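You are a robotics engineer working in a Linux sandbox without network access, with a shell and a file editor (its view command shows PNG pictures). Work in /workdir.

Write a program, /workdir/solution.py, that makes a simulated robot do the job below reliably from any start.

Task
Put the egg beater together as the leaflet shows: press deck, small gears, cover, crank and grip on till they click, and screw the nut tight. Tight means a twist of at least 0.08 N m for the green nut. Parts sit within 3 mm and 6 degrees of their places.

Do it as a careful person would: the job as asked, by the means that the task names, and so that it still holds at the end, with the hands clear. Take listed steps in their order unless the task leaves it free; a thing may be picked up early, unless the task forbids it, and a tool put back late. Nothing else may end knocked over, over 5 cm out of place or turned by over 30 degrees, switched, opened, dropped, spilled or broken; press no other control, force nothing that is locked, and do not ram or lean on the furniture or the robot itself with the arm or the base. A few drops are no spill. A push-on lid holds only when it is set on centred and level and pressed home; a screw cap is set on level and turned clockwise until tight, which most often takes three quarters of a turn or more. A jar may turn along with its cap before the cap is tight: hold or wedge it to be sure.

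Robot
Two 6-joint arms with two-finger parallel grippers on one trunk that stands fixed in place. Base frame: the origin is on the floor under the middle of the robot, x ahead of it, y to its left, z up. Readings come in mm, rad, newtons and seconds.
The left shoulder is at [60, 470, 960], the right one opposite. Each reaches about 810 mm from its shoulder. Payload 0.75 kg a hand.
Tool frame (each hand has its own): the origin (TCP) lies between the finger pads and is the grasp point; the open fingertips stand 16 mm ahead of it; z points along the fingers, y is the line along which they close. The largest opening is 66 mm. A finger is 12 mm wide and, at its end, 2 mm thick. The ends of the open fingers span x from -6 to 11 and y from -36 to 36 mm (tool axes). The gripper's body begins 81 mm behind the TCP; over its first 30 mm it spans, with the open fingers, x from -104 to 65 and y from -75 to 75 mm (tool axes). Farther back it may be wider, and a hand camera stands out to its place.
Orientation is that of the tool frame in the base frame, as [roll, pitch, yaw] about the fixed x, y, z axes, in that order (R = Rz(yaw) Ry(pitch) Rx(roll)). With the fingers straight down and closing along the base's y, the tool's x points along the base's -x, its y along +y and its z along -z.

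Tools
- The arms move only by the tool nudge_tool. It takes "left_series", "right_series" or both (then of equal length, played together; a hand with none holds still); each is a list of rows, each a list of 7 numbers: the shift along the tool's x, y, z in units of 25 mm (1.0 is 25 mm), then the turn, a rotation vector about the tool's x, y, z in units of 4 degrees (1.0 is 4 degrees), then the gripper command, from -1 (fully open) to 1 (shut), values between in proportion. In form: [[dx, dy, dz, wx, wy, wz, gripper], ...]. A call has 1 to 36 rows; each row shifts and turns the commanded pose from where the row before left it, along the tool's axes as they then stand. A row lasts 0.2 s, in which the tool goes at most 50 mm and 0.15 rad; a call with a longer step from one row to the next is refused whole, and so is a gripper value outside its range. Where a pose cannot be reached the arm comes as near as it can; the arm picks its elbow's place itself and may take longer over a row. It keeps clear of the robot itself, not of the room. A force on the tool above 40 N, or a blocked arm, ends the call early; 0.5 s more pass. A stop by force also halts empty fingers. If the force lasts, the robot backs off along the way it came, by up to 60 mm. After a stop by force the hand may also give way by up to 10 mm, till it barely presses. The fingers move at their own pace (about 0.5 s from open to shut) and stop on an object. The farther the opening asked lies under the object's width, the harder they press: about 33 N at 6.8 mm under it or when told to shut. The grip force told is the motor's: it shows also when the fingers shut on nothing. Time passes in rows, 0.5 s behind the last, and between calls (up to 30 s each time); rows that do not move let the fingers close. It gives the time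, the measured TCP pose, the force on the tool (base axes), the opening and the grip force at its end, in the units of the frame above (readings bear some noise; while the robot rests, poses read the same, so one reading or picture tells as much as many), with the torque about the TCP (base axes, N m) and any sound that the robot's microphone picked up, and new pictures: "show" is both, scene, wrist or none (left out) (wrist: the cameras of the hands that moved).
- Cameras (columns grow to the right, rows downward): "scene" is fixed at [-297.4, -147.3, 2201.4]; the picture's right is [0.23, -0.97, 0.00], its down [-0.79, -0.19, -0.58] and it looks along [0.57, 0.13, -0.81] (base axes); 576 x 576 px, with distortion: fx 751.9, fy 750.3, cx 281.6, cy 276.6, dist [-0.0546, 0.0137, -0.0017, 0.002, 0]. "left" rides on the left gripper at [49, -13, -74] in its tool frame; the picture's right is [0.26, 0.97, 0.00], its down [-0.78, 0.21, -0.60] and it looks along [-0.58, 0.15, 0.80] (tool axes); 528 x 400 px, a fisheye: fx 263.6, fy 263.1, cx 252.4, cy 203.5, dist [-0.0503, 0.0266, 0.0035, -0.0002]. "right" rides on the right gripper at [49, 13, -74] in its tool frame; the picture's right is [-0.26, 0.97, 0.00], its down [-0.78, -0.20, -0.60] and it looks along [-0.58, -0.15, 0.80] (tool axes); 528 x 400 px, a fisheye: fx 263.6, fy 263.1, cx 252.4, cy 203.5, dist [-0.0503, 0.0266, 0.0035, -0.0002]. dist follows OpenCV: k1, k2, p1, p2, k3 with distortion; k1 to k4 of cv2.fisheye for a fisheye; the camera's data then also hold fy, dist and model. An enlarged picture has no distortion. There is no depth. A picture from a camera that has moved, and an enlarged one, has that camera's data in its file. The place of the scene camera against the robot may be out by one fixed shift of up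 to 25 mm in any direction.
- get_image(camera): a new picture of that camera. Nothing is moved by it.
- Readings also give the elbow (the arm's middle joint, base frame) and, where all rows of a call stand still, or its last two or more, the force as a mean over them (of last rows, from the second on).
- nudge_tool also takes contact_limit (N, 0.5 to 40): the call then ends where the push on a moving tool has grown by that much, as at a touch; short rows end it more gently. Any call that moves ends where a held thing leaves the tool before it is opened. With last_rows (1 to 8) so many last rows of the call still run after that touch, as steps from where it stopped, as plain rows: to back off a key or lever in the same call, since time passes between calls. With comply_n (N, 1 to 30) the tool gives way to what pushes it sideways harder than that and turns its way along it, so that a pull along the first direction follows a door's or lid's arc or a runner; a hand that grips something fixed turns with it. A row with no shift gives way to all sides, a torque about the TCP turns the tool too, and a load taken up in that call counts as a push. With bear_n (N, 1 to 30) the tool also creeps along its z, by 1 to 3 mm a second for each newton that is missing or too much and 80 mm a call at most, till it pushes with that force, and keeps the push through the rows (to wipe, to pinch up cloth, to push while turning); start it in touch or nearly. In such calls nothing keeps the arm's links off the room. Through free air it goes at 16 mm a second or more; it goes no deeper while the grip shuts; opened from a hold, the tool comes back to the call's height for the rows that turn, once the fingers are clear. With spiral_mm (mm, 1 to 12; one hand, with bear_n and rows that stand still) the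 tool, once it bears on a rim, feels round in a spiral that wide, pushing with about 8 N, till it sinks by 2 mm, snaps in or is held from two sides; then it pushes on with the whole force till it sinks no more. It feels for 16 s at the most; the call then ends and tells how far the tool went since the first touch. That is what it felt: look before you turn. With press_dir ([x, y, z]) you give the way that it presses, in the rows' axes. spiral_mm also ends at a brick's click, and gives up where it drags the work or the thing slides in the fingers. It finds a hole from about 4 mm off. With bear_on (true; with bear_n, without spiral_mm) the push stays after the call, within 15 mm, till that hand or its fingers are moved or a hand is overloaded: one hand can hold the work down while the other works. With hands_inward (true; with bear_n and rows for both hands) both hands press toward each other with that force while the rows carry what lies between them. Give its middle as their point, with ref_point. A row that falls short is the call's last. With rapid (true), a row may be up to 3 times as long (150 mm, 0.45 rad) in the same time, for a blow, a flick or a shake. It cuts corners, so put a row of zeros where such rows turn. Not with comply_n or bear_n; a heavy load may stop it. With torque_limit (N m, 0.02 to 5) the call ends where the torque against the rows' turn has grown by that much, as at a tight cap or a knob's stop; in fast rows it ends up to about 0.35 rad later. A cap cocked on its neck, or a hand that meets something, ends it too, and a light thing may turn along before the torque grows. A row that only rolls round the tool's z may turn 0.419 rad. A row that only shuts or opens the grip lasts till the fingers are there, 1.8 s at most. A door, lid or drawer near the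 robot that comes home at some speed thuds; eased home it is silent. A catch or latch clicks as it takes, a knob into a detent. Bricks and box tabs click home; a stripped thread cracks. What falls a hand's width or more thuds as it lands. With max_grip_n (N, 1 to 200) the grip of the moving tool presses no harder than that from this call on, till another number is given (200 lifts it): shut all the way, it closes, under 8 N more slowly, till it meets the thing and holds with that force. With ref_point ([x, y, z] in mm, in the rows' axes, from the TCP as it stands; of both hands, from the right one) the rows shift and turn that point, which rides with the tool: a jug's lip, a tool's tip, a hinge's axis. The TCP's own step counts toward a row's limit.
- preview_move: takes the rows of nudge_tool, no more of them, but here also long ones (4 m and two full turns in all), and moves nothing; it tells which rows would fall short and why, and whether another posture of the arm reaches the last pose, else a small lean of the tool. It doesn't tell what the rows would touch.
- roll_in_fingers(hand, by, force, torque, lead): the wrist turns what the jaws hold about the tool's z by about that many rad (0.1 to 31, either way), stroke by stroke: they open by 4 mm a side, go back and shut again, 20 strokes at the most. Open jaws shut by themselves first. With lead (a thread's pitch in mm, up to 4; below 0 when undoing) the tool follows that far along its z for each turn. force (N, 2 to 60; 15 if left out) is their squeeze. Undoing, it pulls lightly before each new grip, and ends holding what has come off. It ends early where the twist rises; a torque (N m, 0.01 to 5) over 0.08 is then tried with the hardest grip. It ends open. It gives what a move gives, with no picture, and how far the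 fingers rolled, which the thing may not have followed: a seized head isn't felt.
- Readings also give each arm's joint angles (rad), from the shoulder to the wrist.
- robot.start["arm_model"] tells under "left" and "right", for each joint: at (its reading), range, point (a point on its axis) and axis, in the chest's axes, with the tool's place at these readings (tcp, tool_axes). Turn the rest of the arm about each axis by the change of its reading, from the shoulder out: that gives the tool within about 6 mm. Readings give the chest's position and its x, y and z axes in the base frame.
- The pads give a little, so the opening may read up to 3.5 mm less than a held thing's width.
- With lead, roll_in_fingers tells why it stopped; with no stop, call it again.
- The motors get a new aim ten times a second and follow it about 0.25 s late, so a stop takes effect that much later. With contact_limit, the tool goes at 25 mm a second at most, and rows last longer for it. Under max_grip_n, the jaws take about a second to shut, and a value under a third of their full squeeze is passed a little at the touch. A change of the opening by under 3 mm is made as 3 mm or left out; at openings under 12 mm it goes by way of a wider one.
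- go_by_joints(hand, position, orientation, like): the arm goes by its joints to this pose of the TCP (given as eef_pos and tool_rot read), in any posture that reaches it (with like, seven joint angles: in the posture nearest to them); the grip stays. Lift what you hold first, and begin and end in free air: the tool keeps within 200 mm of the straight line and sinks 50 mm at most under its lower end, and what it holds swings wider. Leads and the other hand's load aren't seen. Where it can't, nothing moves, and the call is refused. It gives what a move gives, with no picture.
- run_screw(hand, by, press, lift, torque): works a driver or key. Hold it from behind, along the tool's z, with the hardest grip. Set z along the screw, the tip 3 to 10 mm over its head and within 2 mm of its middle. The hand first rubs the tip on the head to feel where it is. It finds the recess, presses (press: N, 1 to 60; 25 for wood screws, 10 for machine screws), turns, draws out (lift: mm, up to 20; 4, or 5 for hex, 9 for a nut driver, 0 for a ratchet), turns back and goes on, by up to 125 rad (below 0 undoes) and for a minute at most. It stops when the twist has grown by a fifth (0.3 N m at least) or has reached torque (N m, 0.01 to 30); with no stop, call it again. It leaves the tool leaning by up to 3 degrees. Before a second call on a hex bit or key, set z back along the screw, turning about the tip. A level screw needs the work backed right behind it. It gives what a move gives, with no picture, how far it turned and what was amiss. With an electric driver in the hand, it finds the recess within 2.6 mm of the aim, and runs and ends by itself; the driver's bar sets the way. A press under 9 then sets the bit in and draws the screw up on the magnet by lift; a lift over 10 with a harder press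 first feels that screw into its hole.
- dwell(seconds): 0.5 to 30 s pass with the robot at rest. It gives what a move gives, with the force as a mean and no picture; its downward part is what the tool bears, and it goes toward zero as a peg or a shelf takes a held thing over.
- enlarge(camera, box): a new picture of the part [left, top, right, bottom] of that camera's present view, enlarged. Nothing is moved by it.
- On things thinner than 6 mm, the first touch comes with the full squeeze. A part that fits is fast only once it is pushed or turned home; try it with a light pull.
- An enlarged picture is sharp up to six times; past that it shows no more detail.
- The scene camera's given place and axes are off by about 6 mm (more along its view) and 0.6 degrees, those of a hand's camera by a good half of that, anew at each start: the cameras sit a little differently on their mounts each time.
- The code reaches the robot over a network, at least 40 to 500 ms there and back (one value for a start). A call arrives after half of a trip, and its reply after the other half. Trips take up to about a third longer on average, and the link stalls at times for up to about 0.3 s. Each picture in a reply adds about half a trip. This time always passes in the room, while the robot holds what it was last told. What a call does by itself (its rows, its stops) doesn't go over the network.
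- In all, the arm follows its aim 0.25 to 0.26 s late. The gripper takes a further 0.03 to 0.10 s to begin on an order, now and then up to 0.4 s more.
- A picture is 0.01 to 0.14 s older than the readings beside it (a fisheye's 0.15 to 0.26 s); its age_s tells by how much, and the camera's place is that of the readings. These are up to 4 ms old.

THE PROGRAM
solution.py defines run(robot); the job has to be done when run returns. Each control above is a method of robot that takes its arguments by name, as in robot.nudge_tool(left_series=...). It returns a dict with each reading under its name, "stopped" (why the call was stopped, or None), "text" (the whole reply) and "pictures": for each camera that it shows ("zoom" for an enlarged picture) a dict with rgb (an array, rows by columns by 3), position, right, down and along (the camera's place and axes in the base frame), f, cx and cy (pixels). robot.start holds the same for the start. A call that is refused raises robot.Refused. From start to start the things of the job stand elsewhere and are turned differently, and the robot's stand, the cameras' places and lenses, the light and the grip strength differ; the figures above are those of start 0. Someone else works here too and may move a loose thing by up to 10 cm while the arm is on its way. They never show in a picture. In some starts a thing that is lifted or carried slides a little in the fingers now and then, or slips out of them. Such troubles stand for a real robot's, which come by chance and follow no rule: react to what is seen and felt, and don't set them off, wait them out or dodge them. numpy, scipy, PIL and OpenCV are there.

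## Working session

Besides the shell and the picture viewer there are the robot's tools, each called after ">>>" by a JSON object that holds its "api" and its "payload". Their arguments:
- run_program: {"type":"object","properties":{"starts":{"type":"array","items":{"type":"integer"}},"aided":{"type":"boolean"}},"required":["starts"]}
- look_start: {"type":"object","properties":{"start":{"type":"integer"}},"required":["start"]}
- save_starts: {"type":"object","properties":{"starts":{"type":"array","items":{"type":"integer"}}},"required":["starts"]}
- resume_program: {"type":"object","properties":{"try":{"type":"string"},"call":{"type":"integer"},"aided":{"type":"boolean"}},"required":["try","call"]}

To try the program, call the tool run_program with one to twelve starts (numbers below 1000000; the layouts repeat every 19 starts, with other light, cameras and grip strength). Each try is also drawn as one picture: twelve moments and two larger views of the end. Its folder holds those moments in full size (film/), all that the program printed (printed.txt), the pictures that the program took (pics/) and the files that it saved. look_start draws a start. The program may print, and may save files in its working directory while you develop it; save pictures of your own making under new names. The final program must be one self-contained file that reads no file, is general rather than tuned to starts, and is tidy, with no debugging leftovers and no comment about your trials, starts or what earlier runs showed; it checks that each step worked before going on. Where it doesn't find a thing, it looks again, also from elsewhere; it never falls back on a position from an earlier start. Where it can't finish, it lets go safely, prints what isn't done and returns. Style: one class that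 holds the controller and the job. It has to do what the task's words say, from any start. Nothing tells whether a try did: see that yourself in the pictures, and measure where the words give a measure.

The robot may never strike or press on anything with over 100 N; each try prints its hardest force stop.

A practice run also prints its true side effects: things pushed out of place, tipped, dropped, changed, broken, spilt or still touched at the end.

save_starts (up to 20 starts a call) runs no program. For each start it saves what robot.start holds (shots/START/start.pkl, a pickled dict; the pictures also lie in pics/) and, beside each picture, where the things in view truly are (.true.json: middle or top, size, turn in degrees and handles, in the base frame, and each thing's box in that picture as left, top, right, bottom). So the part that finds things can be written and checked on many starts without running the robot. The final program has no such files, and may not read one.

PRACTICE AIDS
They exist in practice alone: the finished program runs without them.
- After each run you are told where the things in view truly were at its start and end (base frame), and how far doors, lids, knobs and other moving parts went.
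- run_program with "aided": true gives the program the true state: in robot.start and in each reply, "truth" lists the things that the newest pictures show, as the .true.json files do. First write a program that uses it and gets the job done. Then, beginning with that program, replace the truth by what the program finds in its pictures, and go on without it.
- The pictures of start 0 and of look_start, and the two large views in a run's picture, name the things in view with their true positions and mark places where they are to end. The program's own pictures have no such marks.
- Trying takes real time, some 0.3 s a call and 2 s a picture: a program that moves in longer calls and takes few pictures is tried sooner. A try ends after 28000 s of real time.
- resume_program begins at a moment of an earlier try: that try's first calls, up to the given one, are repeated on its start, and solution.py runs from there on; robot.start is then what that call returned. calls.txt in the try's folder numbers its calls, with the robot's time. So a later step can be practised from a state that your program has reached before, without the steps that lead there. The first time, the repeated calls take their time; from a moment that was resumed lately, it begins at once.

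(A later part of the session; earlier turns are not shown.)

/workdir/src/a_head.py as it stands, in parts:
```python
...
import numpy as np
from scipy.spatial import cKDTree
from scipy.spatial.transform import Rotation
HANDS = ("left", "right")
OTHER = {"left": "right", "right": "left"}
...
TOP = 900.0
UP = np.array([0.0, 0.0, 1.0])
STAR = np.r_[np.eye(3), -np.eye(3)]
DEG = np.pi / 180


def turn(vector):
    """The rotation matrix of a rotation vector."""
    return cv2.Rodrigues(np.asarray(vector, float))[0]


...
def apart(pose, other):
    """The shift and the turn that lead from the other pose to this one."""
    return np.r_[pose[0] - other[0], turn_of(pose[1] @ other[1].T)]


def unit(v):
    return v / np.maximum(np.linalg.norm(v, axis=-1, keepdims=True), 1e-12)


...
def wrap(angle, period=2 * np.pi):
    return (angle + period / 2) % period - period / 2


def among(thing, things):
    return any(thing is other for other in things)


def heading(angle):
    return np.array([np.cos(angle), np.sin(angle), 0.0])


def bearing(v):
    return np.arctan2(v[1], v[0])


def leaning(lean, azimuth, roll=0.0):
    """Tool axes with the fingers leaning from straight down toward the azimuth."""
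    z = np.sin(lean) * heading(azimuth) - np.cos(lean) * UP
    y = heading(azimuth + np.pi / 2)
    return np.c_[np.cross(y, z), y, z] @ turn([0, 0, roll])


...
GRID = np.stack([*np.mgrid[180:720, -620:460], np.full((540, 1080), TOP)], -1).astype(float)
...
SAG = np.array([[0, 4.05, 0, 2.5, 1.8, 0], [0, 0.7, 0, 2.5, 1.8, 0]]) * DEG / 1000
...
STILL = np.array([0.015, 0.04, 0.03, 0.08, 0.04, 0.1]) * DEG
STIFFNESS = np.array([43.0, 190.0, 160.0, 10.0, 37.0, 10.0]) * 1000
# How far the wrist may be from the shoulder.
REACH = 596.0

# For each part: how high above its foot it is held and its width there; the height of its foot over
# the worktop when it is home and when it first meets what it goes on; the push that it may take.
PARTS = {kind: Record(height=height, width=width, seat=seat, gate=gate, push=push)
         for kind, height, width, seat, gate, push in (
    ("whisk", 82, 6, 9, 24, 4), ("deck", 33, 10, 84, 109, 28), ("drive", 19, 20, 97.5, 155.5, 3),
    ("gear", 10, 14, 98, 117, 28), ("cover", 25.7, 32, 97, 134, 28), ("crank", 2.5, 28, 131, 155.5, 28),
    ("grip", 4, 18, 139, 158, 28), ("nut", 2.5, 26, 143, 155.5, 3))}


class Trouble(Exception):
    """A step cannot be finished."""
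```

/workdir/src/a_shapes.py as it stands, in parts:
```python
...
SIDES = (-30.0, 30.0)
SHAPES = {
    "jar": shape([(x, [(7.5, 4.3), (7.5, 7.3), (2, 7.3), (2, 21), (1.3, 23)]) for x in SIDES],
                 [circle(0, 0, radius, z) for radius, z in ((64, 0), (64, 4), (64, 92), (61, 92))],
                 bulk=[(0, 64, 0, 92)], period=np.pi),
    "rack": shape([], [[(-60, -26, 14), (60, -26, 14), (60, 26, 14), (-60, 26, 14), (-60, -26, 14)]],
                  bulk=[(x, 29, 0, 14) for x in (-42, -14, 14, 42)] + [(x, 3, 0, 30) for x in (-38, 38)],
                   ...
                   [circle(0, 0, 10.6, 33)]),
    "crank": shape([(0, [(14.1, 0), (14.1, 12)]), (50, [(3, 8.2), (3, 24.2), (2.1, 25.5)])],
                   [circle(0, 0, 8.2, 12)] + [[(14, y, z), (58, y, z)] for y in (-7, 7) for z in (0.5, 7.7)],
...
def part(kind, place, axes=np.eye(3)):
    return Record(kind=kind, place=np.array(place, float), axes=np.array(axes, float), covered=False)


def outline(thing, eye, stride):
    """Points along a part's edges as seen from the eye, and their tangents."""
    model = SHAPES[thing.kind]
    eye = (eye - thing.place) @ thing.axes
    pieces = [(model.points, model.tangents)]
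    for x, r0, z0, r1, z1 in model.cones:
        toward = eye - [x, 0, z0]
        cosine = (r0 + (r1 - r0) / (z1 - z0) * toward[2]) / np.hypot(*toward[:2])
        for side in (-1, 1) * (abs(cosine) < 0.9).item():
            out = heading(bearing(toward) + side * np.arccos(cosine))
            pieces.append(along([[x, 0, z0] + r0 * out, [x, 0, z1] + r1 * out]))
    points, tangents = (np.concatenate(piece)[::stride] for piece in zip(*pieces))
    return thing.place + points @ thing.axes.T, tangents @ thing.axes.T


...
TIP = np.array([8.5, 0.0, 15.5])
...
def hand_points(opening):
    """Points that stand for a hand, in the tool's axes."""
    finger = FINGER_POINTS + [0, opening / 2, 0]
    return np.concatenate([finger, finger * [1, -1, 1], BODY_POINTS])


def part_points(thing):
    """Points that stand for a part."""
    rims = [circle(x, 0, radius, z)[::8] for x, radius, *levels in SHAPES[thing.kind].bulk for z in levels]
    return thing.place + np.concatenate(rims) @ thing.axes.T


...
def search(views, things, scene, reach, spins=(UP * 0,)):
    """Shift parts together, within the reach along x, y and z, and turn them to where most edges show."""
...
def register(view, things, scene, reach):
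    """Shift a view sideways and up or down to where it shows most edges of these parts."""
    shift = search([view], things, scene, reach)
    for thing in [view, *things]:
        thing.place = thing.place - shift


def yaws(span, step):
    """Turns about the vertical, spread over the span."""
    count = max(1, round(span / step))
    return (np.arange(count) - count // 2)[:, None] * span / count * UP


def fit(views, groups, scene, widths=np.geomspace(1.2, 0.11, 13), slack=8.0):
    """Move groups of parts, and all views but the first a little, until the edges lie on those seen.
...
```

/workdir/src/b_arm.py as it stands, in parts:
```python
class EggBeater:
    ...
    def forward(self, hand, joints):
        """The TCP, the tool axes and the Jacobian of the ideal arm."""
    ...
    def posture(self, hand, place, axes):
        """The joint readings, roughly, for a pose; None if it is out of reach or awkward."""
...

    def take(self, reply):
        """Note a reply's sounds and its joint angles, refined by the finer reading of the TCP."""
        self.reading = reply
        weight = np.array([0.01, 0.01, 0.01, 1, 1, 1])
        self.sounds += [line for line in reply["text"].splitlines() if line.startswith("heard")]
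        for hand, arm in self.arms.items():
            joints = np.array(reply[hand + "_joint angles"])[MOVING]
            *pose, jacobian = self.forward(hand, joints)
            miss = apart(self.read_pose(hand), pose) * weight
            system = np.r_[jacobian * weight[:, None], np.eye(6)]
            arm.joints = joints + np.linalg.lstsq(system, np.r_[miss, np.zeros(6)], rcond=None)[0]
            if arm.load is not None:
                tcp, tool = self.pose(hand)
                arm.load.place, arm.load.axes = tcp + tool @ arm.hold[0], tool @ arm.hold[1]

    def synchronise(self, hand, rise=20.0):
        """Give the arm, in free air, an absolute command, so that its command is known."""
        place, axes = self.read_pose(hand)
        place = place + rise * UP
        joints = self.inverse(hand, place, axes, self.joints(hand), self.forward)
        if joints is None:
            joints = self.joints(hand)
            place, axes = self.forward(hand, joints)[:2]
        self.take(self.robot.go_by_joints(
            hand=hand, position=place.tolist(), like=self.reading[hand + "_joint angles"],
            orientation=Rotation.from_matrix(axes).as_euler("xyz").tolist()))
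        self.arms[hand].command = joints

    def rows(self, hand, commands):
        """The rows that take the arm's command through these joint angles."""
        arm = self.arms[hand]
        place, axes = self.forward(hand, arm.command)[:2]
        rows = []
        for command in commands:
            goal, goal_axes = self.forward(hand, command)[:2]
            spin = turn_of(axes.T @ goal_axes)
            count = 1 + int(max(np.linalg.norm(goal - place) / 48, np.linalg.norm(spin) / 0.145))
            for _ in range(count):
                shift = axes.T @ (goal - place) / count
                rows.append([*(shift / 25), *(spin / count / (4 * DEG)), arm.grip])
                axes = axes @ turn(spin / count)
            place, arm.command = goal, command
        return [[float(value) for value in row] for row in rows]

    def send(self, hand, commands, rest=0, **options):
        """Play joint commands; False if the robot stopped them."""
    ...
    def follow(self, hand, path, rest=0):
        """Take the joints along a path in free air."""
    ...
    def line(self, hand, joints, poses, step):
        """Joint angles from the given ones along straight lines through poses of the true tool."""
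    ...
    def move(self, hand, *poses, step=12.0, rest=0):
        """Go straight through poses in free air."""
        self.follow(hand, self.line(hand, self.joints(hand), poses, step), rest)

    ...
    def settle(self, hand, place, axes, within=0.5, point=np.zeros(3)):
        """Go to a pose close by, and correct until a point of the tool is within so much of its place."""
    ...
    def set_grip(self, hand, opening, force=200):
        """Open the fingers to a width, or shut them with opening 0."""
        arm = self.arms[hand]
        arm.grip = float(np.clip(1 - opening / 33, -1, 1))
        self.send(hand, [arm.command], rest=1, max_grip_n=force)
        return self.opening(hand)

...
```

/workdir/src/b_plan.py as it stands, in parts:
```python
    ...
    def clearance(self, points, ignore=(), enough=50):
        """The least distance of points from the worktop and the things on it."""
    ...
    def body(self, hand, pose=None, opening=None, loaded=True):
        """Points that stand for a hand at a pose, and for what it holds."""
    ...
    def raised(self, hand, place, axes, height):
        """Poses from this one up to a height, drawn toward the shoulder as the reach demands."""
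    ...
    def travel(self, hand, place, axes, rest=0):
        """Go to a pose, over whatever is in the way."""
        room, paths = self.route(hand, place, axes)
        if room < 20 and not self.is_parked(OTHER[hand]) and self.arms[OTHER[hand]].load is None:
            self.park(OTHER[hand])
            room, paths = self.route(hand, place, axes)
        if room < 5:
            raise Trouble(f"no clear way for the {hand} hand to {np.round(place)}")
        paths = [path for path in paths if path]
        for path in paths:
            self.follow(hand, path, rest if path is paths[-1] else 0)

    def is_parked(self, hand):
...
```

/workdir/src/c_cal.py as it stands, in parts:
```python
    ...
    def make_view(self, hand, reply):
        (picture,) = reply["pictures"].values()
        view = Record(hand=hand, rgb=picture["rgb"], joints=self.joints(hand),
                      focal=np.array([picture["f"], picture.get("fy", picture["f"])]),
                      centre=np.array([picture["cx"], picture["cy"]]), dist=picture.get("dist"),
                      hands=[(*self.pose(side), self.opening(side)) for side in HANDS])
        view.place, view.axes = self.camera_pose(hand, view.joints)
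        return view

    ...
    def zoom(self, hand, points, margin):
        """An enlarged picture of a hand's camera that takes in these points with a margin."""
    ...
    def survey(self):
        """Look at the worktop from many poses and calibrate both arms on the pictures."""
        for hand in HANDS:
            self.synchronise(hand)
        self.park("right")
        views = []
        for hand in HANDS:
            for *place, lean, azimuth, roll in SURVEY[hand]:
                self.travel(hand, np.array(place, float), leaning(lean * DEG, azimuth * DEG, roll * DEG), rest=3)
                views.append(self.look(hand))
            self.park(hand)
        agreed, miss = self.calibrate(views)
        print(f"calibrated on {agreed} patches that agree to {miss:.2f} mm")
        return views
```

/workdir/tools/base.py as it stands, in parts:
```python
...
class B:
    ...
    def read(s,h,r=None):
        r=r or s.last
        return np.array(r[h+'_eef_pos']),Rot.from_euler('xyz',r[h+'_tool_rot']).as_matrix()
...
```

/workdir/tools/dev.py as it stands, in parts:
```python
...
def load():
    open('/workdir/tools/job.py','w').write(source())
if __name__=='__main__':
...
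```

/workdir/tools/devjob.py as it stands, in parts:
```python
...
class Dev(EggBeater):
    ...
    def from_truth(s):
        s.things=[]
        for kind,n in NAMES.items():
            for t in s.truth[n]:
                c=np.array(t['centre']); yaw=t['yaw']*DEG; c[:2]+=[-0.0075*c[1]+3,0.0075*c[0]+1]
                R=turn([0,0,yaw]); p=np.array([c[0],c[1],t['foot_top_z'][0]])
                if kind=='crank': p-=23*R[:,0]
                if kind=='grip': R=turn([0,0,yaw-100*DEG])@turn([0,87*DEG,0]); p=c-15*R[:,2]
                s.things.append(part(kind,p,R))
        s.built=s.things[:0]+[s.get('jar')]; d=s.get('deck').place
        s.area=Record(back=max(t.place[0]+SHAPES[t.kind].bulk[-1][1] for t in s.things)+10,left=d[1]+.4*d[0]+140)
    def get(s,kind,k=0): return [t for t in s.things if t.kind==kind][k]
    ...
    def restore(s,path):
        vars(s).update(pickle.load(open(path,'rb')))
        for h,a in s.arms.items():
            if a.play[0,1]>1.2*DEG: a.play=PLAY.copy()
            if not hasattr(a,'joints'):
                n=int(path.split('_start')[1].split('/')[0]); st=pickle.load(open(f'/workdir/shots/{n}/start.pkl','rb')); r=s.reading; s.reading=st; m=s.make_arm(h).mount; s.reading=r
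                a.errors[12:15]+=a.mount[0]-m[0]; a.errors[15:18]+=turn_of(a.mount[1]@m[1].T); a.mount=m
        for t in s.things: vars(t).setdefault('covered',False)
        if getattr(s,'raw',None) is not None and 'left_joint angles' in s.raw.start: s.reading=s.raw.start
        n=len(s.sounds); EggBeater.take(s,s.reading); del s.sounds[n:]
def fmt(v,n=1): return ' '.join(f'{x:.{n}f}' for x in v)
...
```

```bash
cd /workdir
python3 - <<'E'
import sys; sys.path.insert(0,'/workdir/tools'); from sub import sub
s=open('src/a_head.py').read()
a=s.index('# For each part: how high'); b=s.index('class Trouble')
s=s[:a]+'''# For each part: how high above its foot it is held and its width there; the height of its foot over
# the worktop when it is home, when it first meets what it goes on, and when it is brought over the
# beater; whether it clicks.
PARTS = {kind: Record(**dict(zip(("height", "width", "seat", "gate", "entry", "clicks"), row))) for kind, *row in (
    ("jar", 0, 0, 0, 0, 0, False),
    ("whisk", 82, 6, 9, 24, 102, False),
    ("deck", 33, 10, 84, 109, 124, True),
    ("drive", 19, 20, 97.6, 155.5, 165, False),
    ("gear", 10, 14, 98, 117, 130, True),
    ("cover", 26, 32, 97.6, 134, 162, True),
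    ("crank", 2.5, 28, 132, 155.5, 165, True),
    ("grip", 8, 18, 140, 159, 168, True),
    ("nut", 2.5, 26, 144, 155.5, 166, False))}
# The pushes, in newtons, with which a part is eased on and with which it is made to click.
EASY, FIRM = 3.0, 31.0


'''+s[b:]
s=s.replace('[43.0, 190.0, 160.0, 10.0, 37.0, 10.0]','[60.0, 265.0, 250.0, 25.0, 95.0, 25.0]')
s=s.replace('''def leaning(''','''def righting(axis):
    """The least turn that makes an axis point straight up."""
    return turn(unit(np.cross(axis, UP)) * np.arccos(np.clip(axis[2], -1, 1)))


def leaning(''')
open('src/a_head.py','w').write(s)
sub('a_shapes.py','[(3, 8.2), (3, 24.2), (2.1, 25.5)]','[(3, 8), (3, 25.3), (2, 26.7)]')
sub('a_shapes.py','''def outline(''','''def is_lying(thing):
    return thing.axes[2, 2] < 0.7


def outline(''')
sub('b_arm.py','''        self.sounds += [line for line in reply["text"].splitlines() if line.startswith("heard")]
''','''        self.listen(reply)
''')
sub('b_arm.py','''    def take(self, reply):''','''    def listen(self, reply):
        self.sounds += [line for line in reply["text"].splitlines() if line.startswith("heard")]

    def take(self, reply):''')
sub('c_cal.py','''        (picture,) = reply["pictures"].values()
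''','''        self.listen(reply)
        (picture,) = reply["pictures"].values()
''')
s=open('src/b_arm.py').read()
a=s.index('    def synchronise('); b=s.index('    def rows(')
s=s[:a]+'''    def synchronise(self, hand, command):
        """Give the arm, in free air, an absolute command close by, so that its command is known."""
        place, axes = self.forward(hand, command)[:2]
        self.take(self.robot.go_by_joints(
            hand=hand, position=place.tolist(), like=self.reading[hand + "_joint angles"],
            orientation=Rotation.from_matrix(axes).as_euler("xyz").tolist()))
        self.arms[hand].command = command

'''+s[b:]
open('src/b_arm.py','w').write(s)
sub('c_cal.py','''            self.synchronise(hand)
''','''            self.synchronise(hand, self.joints(hand) - self.lags(hand, self.joints(hand))[0])
''')
sub('b_plan.py','''        paths = [path for path in paths if path]
        for path in paths:
            self.follow(hand, path, rest if path is paths[-1] else 0)
''','''        up, across, down = paths
        self.follow(hand, up + across)
        if self.things:
            self.synchronise(hand, self.arms[hand].command)
        self.follow(hand, down or across[-1:], rest)
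''')
E
cat > src/d_choose.py <<'E'

    # ---- Choosing a grasp ----

    @staticmethod
    def grasp_pose(thing, grasp):
        """The tool's pose for a grasp, which is (lean, azimuth, roll)."""
        lean, azimuth, roll = grasp
        spot = thing.place + PARTS[thing.kind].height * thing.axes[:, 2]
        if not is_lying(thing):
            axes = leaning(lean, azimuth)
            return spot + heading(azimuth) - axes @ TIP, axes
        axes = leaning(lean, bearing(-thing.axes[:, 2]), roll)
        depth = min(5.8, spot[2] - TOP - 3.3) - 6 * abs(np.sin(lean))
        return spot + depth / np.cos(lean) * axes[:, 2] - axes @ (TIP - [6, 0, 0]), axes

    def grasps(self, hand, thing):
        """The ways in which a hand might take a part."""
        if is_lying(thing):
            return [(lean * DEG, 0, roll) for lean in range(-50, 56, 5) for roll in (0, np.pi)]
        azimuths = (round(self.azimuth(hand, thing.place) / (10 * DEG)) + np.arange(-8, 9)) * 10 * DEG
        if thing.kind == "crank":
            azimuths = azimuths[np.abs(wrap(azimuths - bearing(thing.axes[:, 0]), np.pi)) < 30 * DEG]
        return [(lean * DEG, azimuth, 0) for lean in range(30, 66, 5) for azimuth in azimuths]

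    def ease(self, hand, place, axes, thing, rise, margin):
        """How well a hand that holds a part comes down to a pose: 0 at best, -inf if not at all."""
        stretch = self.stretch(hand, place + rise * UP, axes)
        if stretch > REACH or any(self.posture(hand, place + z * UP, axes) is None for z in (0, rise)):
            return -np.inf
        points = [place + z * UP + hand_points(PARTS[thing.kind].width + spare) @ axes.T
                  for z, spare in ((0, 0), (0, margin), (12, margin), (25, margin))]
        room = self.clearance(np.concatenate(points), [thing], 12)
        if room < 1.5:
            return -np.inf
        aside = axes[:, 2] @ heading(self.azimuth(hand, place) + np.pi / 2) / 0.45
        return -(aside ** 2 + 6 / room - 0.5 + (max(stretch - 540, 0) / 45) ** 2)

    def choose(self, thing, goals, known=None):
        """The best way to carry a part to one of the goals, each of which has a merit of its own."""
        known = {} if known is None else known
        best = Record(ease=-np.inf)
        for hand in HANDS:
            picks = []
            for grasp in self.grasps(hand, thing):
                place, axes = self.grasp_pose(thing, grasp)
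                picks.append((0.5 * self.ease(hand, place, axes, thing, 20, 12), grasp))
            for ease, grasp in sorted(picks, reverse=True):
                if ease <= best.ease:
                    break
                place, axes = self.grasp_pose(thing, grasp)
                for goal in goals:
                    spin = goal.axes @ thing.axes.T
                    pose = goal.place + spin @ (place - thing.place), spin @ axes
                    merit = ease + goal.merit
                    if goal.rise > 0:
                        merit -= ((pose[1][2, 2] + 0.67) / 0.26) ** 2 + 9 * (pose[1][2, 0] > 0)
                    key = (hand, *np.round(pose[0]), *np.round(20 * pose[1].ravel()))
                    if merit > best.ease and key not in known:
                        known[key] = self.ease(hand, *pose, thing, goal.rise or 20, 4)
                    if merit > best.ease and merit + known[key] > best.ease:
                        best = Record(ease=merit + known[key], hand=hand, grasp=grasp, goal=goal)
        return best

    @staticmethod
    def goals(thing, place, spins, rise):
        """Poses of a part at a place, turned by these spins; upright if it is to come down from a rise."""
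        axes = righting(thing.axes[:, 2]) @ thing.axes if rise else thing.axes
        return [Record(place=place, axes=turn(spin * UP) @ axes, rise=rise, merit=0.0) for spin in spins]

    def free_spots(self, thing):
        """Places among the parts' first ones where a part could be put down, the handiest first."""
        spots = [thing.place] * bool(thing.place[2] < TOP + 12)
        grid = GRID[::35, ::35].reshape(-1, 3)
        grid = grid[self.area.hull.find_simplex(grid[:, :2]) >= 0] + (thing.place[2] - TOP) * is_lying(thing) * UP
        for spot in sorted(grid, key=lambda spot: np.linalg.norm(spot[:2] - [370, 0])):
            points = part_points(part(thing.kind, spot + 30 * UP, thing.axes))
            if self.clearance(np.r_[points, points - 8 * UP] * [1, 1, 0] + (TOP + 25) * UP, [thing]) >= 25:
                spots.append(spot)
        return spots

    def plan(self, thing, goals_of):
        """The best way to carry a part to its goal or, if there is no good one, to a handier place."""
        known = {}
        direct = self.choose(thing, goals_of(thing), known)
        best = Record(ease=direct.ease + 3)
        keyed = is_lying(thing) or thing.kind in ("deck", "crank")
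        for spot in self.free_spots(thing)[:12]:
            if best.ease > -5:
                break
            for spins in np.arange(0, 360, 30)[:, None] * DEG if keyed else [SPINS]:
                stops = self.goals(thing, spot, spins, 0)
                first = self.choose(thing, stops)
                if first.ease > best.ease:
                    moved = part(thing.kind, spot, first.goal.axes)
                    was, thing.place, thing.axes = (thing.place, thing.axes), spot, first.goal.axes
                    first.ease = 0.3 * first.ease + self.choose(thing, goals_of(thing), known).ease
                    thing.place, thing.axes = was
                    best = max(best, first, key=lambda way: way.ease)
        if best.ease == -np.inf:
            raise Trouble(f"the {thing.kind} cannot be reached")
        return best if hasattr(best, "hand") else direct
E
sed -i '/moved = part(thing.kind, spot, first.goal.axes)/d' src/d_choose.py
python3 - <<'E'
import sys; sys.path.insert(0,'/workdir/tools'); from sub import sub
sub('a_head.py','''DEG = np.pi / 180
''','''DEG = np.pi / 180
SPINS = np.arange(0, 360, 10) * DEG
''')
sub('a_head.py','import cKDTree','import Delaunay, cKDTree')
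sub('/workdir/tools/devjob.py','left=d[1]+.4*d[0]+140)','left=d[1]+.4*d[0]+140,hull=Delaunay([t.place[:2] for t in s.things]))')
sub('/workdir/tools/devjob.py',"""        for t in s.things: vars(t).setdefault('covered',False)
""","""        for t in s.things: vars(t).setdefault('covered',False)
        if s.things and not hasattr(s.area,'hull'): s.area.hull=Delaunay([t.place[:2] for t in s.things])
""")
E
cat > src/e_hand.py <<'E'

    # ---- Taking and holding ----

    def locate(self, thing, views, reach=5):
        """Fit a part that is loose to close views; the share of its edges that was found."""
        period = 2 * np.pi if is_lying(thing) else SHAPES[thing.kind].period
        search(views, [thing], self.things, (reach, reach, 0))
        if period:
            search(views, [thing], self.things, (1.6, 1.6, 0.8), yaws(min(period, 0.3), min(period / 8, 0.03)))
        tilt = 0.01 if thing.kind == "whisk" else 0
        found = fit(views, [([thing], thing.place.copy(), [2, 2, 0.3, tilt, tilt, 0.05])], self.things)
        self.show("locate", views, [thing], found)
        return found[..., 0].sum() / max(found[..., 1].sum(), 1)

    def take_up(self, hand, thing, grasp):
        arm, spec = self.arms[hand], PARTS[thing.kind]
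        place, axes = self.grasp_pose(thing, grasp)
        arm.grip = 1 - (spec.width + 14) / 33
        self.travel(hand, *self.raised(hand, place, axes, place[2] + 24)[-1], rest=2)
        self.locate(thing, [self.zoom(hand, part_points(thing), 8)])
        place, axes = self.grasp_pose(thing, grasp)
        self.move(hand, (place + 7 * UP, axes))
        self.settle(hand, place + 3 * UP, axes, 1.0)
        self.settle(hand, place, axes, 0.6)
        width = self.set_grip(hand, 0)
        print(f"took the {thing.kind}: {width:.1f} wide")
        tcp, tool = self.pose(hand)
        arm.load, arm.hold = thing, ((thing.place - tcp) @ tool, tool.T @ thing.axes)
        arm.hold[0][1] -= (arm.hold[0] + spec.height * arm.hold[1][:, 2])[1]
        self.move(hand, *self.raised(hand, tcp, tool, tcp[2] + 22), step=6)

    def let_go(self, hand, margin=7):
        """Open the fingers a little and draw them away."""
        arm = self.arms[hand]
        width, arm.load = PARTS[arm.load.kind].width, None
        self.set_grip(hand, width + margin)
        tcp, tool = self.pose(hand)
        self.move(hand, *self.raised(hand, tcp, tool, tcp[2] + 30), step=6)

    def carry_pose(self, hand, place, axes):
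        """The tool's pose that gives its load this pose."""
        hold = self.arms[hand].hold
        return place - axes @ hold[1].T @ hold[0], axes @ hold[1].T

    # ---- Setting on ----

    @staticmethod
    def spot(site, height):
        """The point at a height over the worktop on the axis of a site, which is (host, x)."""
        host, x = site
        return host.place + host.axes @ [x, 0, height - PARTS[host.kind].seat]

    def aligned(self, hand, site, height):
        """The tool's pose that holds its load upright over a site, with its foot at this height."""
        load = self.arms[hand].load
        axes = righting(load.axes[:, 2]) @ load.axes
        if load.kind == "deck":
            axes = turn(wrap(bearing(site[0].axes[:, 0]) - bearing(axes[:, 0]), np.pi) * UP) @ axes
        return self.carry_pose(hand, self.spot(site, height), axes)

    def watch(self, hand, spot, worker):
        """Bring a hand's camera to where it sees a spot from the side of the other hand's work."""
        busy = cKDTree(np.concatenate([self.body(OTHER[hand], (worker[0] + rise * UP, worker[1]))
                                       for rise in (-75, -50, -25, 0, 25)]))
        facing = bearing(worker[1][:, 2])
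        best = -np.inf, None
        for azimuth in self.azimuth(hand, spot) + np.arange(-40, 41, 10) * DEG:
            for down in np.array([12, 22, 32]) * DEG:
                for distance in (150, 180, 210, 250, 300):
                    axes = leaning(70 * DEG - down, azimuth)
                    place = (spot - distance * (np.cos(down) * heading(azimuth) - np.sin(down) * UP)
                             - axes @ self.arms[hand].mount[0])
                    merit = (abs(np.sin(azimuth - facing)) - distance / 300 - abs(down - 22 * DEG))
                    if merit > best[0] and self.posture(hand, place, axes) is not None:
                        points = self.body(hand, (place, axes), 66)
                        if min(self.clearance(points), busy.query(points)[0].min() - 16) > 24:
                            best = merit, (place, axes)
        if best[1] is None:
            raise Trouble(f"the {hand} camera cannot be brought near")
        self.arms[hand].grip = -1.0
        self.travel(hand, *best[1])

    def sight(self, hand, site, reach):
        """Fit the load and the beater to close views of both cameras."""
        arm = self.arms[hand]
        load, host = arm.load, site[0]
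        pin = self.spot(site, PARTS[load.kind].gate)
        span = np.r_[part_points(load), pin + 25 * STAR]
        views = [self.zoom(side, span, 2) for side in (hand, OTHER[hand])]
        period = SHAPES[load.kind].period
        search(views[:1], [load], self.things, (reach / 2,) * 3, yaws(0.25 * (period > 4), 0.02))
        search(views[:1], self.built, self.things, (reach, reach, 0))
        register(views[1], self.built, self.things, (5, 5, 5))
        search(views, [load], self.things, (reach / 2,) * 3)
        if 0 < period < 1:
            search(views, [load], self.things, (0.8, 0.8, 0.8), yaws(period, period / 8))
        tcp, tool = self.pose(hand)
        loose = [host] * (host.kind in ("whisk", "crank"))
        rigid = [thing for thing in self.built if not among(thing, loose)]
        groups = [([load], tcp + tool @ TIP, [1.5, 1.5, 1.5, 0.03, 0.03, 0.03]),
                  (rigid, pin, [2, 2, 1.5, 0.005, 0.005, 0.03])]
        groups += [(loose, pin, [1.5, 1.5, 0.5, 0.003, 0.003, 0.03])] * len(loose)
        found = fit(views, groups, self.things)
        arm.hold = (load.place - tcp) @ tool, tool.T @ load.axes
        self.show("sight", views, [load, *self.built], found)

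    def sink(self, hand, place, axes, force):
        """Go straight down toward a pose till a click or a push; how far above it the hand stays.

        The push is at most an easy one until the hand is nearly there.
        """
        push, heard, trim = 0.0, len(self.sounds), np.zeros(6)
        height = self.pose(hand)[0][2]
        while len(self.sounds) == heard and height > place[2] - 8:
            now = self.joints(hand)
            depth = 0.5 if push else np.clip(height - place[2], 1.5, 4.0)
            goal = np.r_[place[:2] + trim[:2], height - depth], turn(trim[3:]) @ axes
            joints = self.line(hand, now, [goal], 99)[-1]
            lags = self.lags(hand, joints)
            lag = np.where([0, 1, 1, 0, 0, 0], lags[1], lags.mean(0)) if push else np.where(joints < now, *lags)
            if not self.send(hand, [joints - lag - push * self.forward(hand, now)[2][2] / STIFFNESS]):
                break
            before, height = height, self.pose(hand)[0][2]
            self.trace("sink", hand, place, axes, push)
            limit = force if height - place[2] < 5 else EASY
            if push > EASY:
                trim += 0.5 * apart((place, axes), self.pose(hand))
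            if before - height > 2.5:
                push = 0.0
            elif before - height < 0.5 and push >= limit:
                break
            elif before - height < 0.5 or push > EASY:
                push = min(limit, push + max(1.5, 0.3 * min(push, 10)))
        return height - place[2]

    def relax(self, hand):
        """Stop pushing."""
        now = self.joints(hand)
        self.send(hand, [now - self.lags(hand, now).mean(0)])

    def set_on(self, hand, site, axes):
        """Carry the load to a site, set it on and press it home."""
        arm = self.arms[hand]
        spec = PARTS[arm.load.kind]
        hover = self.carry_pose(hand, self.spot(site, spec.entry), axes)
        self.travel(hand, *hover)
        self.watch(OTHER[hand], self.spot(site, spec.gate + (35 if spec.gate < 50 else -5)), hover)
        heard = len(self.sounds)
        for _ in range(6):
            self.sight(hand, site, 5)
            self.move(hand, self.aligned(hand, site, max(spec.gate + 7, arm.load.place[2] - TOP - 60)))
            self.settle(hand, *self.aligned(hand, site, spec.gate + 5), 0.8, arm.hold[0])
            self.sight(hand, site, 2)
            self.settle(hand, *self.aligned(hand, site, spec.gate + 2.5), 0.5, arm.hold[0])
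            left = self.sink(hand, *self.aligned(hand, site, spec.seat), FIRM if spec.clicks else EASY)
            self.relax(hand)
            if any("snap" in sound for sound in self.sounds[heard:]) if spec.clicks else left < 2.5:
                return
            self.move(hand, self.aligned(hand, site, spec.gate + 7), step=5)
        raise Trouble(f"the {arm.load.kind} does not go home")

    def show(self, *_):
        pass

    def trace(self, *_):
        pass
E
python3 tools/dev.py; cat > /tmp/c2.py <<'E'
from c import *
def desc(p): return f'{p.hand[0]}{p.grasp[0]/DEG:.0f}({p.ease:.1f})'+('' if p.goal.rise else 'R')
for n in map(int,sys.argv[1:]):
    j=load(n); jar=j.get('jar'); out=[]; t0=time.time()
    sides=sorted(SIDES,key=lambda x:-np.linalg.norm(jar.place+x*jar.axes[:,0]-j.arms['left'].shoulder))
    for kind,k,x in [('whisk',0,sides[0]),('whisk',1,sides[1]),('deck',0,0),('drive',0,0),('gear',0,-30),('gear',1,30),('cover',0,0),('crank',0,0),('grip',0,50),('nut',0,0)]:
        t=j.get(kind,k); P=PARTS[kind]; site=(j.get('crank') if kind=='grip' else jar,x)
        def goals_of(t):
            spins=bearing(jar.axes[:,0])-bearing(t.axes[:,0])+np.array([0,np.pi]) if kind=='deck' else SPINS
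            return j.goals(t,j.spot(site,P.seat),spins,P.entry-P.seat)
        o=kind+':'
        for _ in range(3):
            try: p=j.plan(t,goals_of)
            except Trouble: o+='NONE'; break
            o+=desc(p); t.place,t.axes=p.goal.place,p.goal.axes
            if p.goal.rise: break
        out.append(o)
    print(n,' '.join(out),round(time.time()-t0),flush=True)
E
cd /tmp; (OMP_NUM_THREADS=1 timeout 550 python3 c2.py 0 2 4 5 6 7 8 9 10 > o1.txt 2>&1 &  OMP_NUM_THREADS=1 timeout 550 python3 c2.py 11 12 13 14 15 16 17 18 1 3 > o2.txt 2>&1; wait); cat o1.txt o2.txt
```

```text
0 whisk:l55(-0.7) whisk:l50(-0.2) deck:l50(-0.5) drive:r60(-1.8) gear:r55(-1.5) gear:l55(-1.7) cover:r65(-1.6) crank:r55(-3.1) grip:r0(-4.2)Rr40(-3.8) nut:l55(-3.0) 26
2 whisk:l50(-0.0) whisk:l45(-0.0) deck:l40(-1.3) drive:r60(-2.6) gear:l45(-1.8) gear:r55(-2.3) cover:l55(-1.2) crank:l45(-2.3) grip:r10(-5.0)Rl40(-4.0) nut:r30(-3.8)Rl45(-2.9) 55
4 whisk:l50(-0.0) whisk:l45(-0.0) deck:l35(-1.0) drive:r60(-1.2) gear:l55(-3.6) gear:r50(-1.5) cover:l50(-0.6) crank:l45(-2.1) grip:r0(-4.0)Rl45(-3.5) nut:r55(-3.4) 28
5 whisk:l50(-0.0) whisk:l45(-0.0) deck:l45(-0.6) drive:r60(-1.4) gear:r30(-3.5)Rl50(-3.5) gear:r55(-1.3) cover:l50(-0.7) crank:r55(-2.7) grip:r40(-3.3) nut:l45(-3.0) 32
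6 whisk:l50(-0.1) whisk:r50(-0.0) deck:l45(-0.2) drive:r45(-0.8) gear:r55(-4.3) gear:r40(-1.5) cover:r45(-0.6) crank:r45(-2.5) grip:r45(-3.3) nut:r45(-2.9) 21
7 whisk:l50(-0.0) whisk:l45(-0.0) deck:l40(-0.9) drive:l45(-0.7) gear:r30(-4.0)Rl50(-4.0) gear:r55(-1.6) cover:l45(-0.8) crank:l45(-2.3) grip:r15(-4.1)Rl45(-3.5) nut:l45(-3.1) 57
8 whisk:l50(-0.0) whisk:l45(-0.0) deck:l45(-0.2) drive:r45(-0.8) gear:r50(-5.8) gear:r45(-1.2) cover:r45(-0.6) crank:l45(-2.3) grip:r45(-2.9) nut:r45(-3.0) 22
9 whisk:l55(-0.4) whisk:l45(-0.1) deck:l50(-0.4) drive:r45(-0.8) gear:r40(-1.5) gear:l45(-1.1) cover:r45(-0.6) crank:l50(-2.1) grip:r45(-3.4) nut:r45(-2.9) 29
10 whisk:l50(-0.0) whisk:l45(-0.0) deck:l45(-0.1) drive:r60(-1.4) gear:l60(-3.7) gear:r50(-1.5) cover:r60(-1.2) crank:r55(-2.6) grip:r0(-3.8)Rl45(-3.3) nut:r55(-3.3) 31
11 whisk:l50(-0.0) whisk:l45(-0.1) deck:l40(-0.2) drive:r50(-0.8) gear:r30(-2.2)Rl45(-2.2) gear:r40(-1.3) cover:r50(-0.6) crank:l45(-2.0) grip:l45(-3.6) nut:r50(-2.9) 35
12 whisk:l50(-0.0) whisk:l45(-0.0) deck:l40(-1.1) drive:r40(-1.0) gear:l50(-1.9) gear:r45(-1.1) cover:r45(-0.5) crank:l45(-2.0) grip:r45(-3.9) nut:r45(-2.9) 19
13 whisk:l50(-0.0) whisk:l45(-0.0) deck:l45(-0.1) drive:r50(-0.8) gear:l45(-1.1) gear:r45(-1.4) cover:r50(-0.6) crank:r50(-2.1) grip:r40(-4.6) nut:r50(-3.0) 22
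14 whisk:l50(-0.0) whisk:r50(-0.0) deck:l40(-0.2) drive:r40(-0.9) gear:l50(-1.1) gear:r45(-1.6) cover:r45(-0.6) crank:l45(-2.4) grip:r45(-2.8) nut:r45(-2.9) 31
15 whisk:l50(-0.1) whisk:l45(-0.0) deck:l45(-0.2) drive:l45(-0.8) gear:r55(-1.8) gear:r30(-1.2)Rl45(-1.1) cover:l50(-0.5) crank:l45(-2.5) grip:NONE nut:r55(-3.9) 36
16 whisk:l50(-0.0) whisk:l45(-0.0) deck:l45(-0.2) drive:r55(-1.9) gear:l45(-1.4) gear:r55(-1.3) cover:l50(-0.5) crank:l45(-2.2) grip:r-10(-3.6)Rl45(-2.8) nut:r55(-3.7) 50
17 whisk:l50(-0.2) whisk:l45(-0.0) deck:l45(-0.2) drive:r60(-1.4) gear:l55(-1.7) gear:r55(-1.4) cover:r60(-1.3) crank:r55(-2.6) grip:r40(-4.8)Rl45(-3.0) nut:r55(-3.6) 25
18 whisk:l50(-0.0) whisk:l45(-0.0) deck:l40(-1.1) drive:r50(-0.8) gear:r30(-1.7)Rl45(-1.6) gear:r45(-1.1) cover:r50(-0.6) crank:r50(-2.1) grip:r45(-3.9) nut:l45(-2.9) 44
1 whisk:l55(-0.2) whisk:l45(-0.1) deck:l45(-0.9) drive:r50(-1.3) gear:l50(-1.4) gear:r45(-1.1) cover:r55(-0.7) crank:l50(-2.1) grip:r45(-3.6) nut:r50(-3.1) 22
3 whisk:l50(-0.0) whisk:l45(-0.1) deck:l45(-0.1) drive:r50(-0.8) gear:r45(-1.2) gear:l55(-1.5) cover:r50(-0.7) crank:l45(-2.3) grip:l45(-2.7) nut:r50(-2.9) 18
```

```bash
cd /workdir; ls; ls src tools; wc -l src/*.py tools/*.py
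```

```text
exp.py
pics
runs
shots
solution.py
src
start0
tools
v
src:
a_head.py
a_shapes.py
b_arm.py
b_plan.py
c_cal.py
d_choose.py
e_hand.py

tools:
__pycache__
ana1.py
ana2.py
ana3.py
base.py
dev.py
devjob.py
fing.py
geo.py
job.py
lay.py
meas.py
mont.py
prof.py
sub.py
t1.py
t2.py
tab.py
tri.py
   168 src/a_head.py
   330 src/a_shapes.py
   245 src/b_arm.py
   105 src/b_plan.py
   133 src/c_cal.py
   100 src/d_choose.py
   166 src/e_hand.py
    29 tools/ana1.py
    53 tools/ana2.py
    29 tools/ana3.py
    36 tools/base.py
    11 tools/dev.py
   112 tools/devjob.py
    31 tools/fing.py
    57 tools/geo.py
  1247 tools/job.py
    27 tools/lay.py
    24 tools/meas.py
    13 tools/mont.py
    28 tools/prof.py
     3 tools/sub.py
    15 tools/t1.py
    10 tools/t2.py
    13 tools/tab.py
    15 tools/tri.py
  3000 total
```

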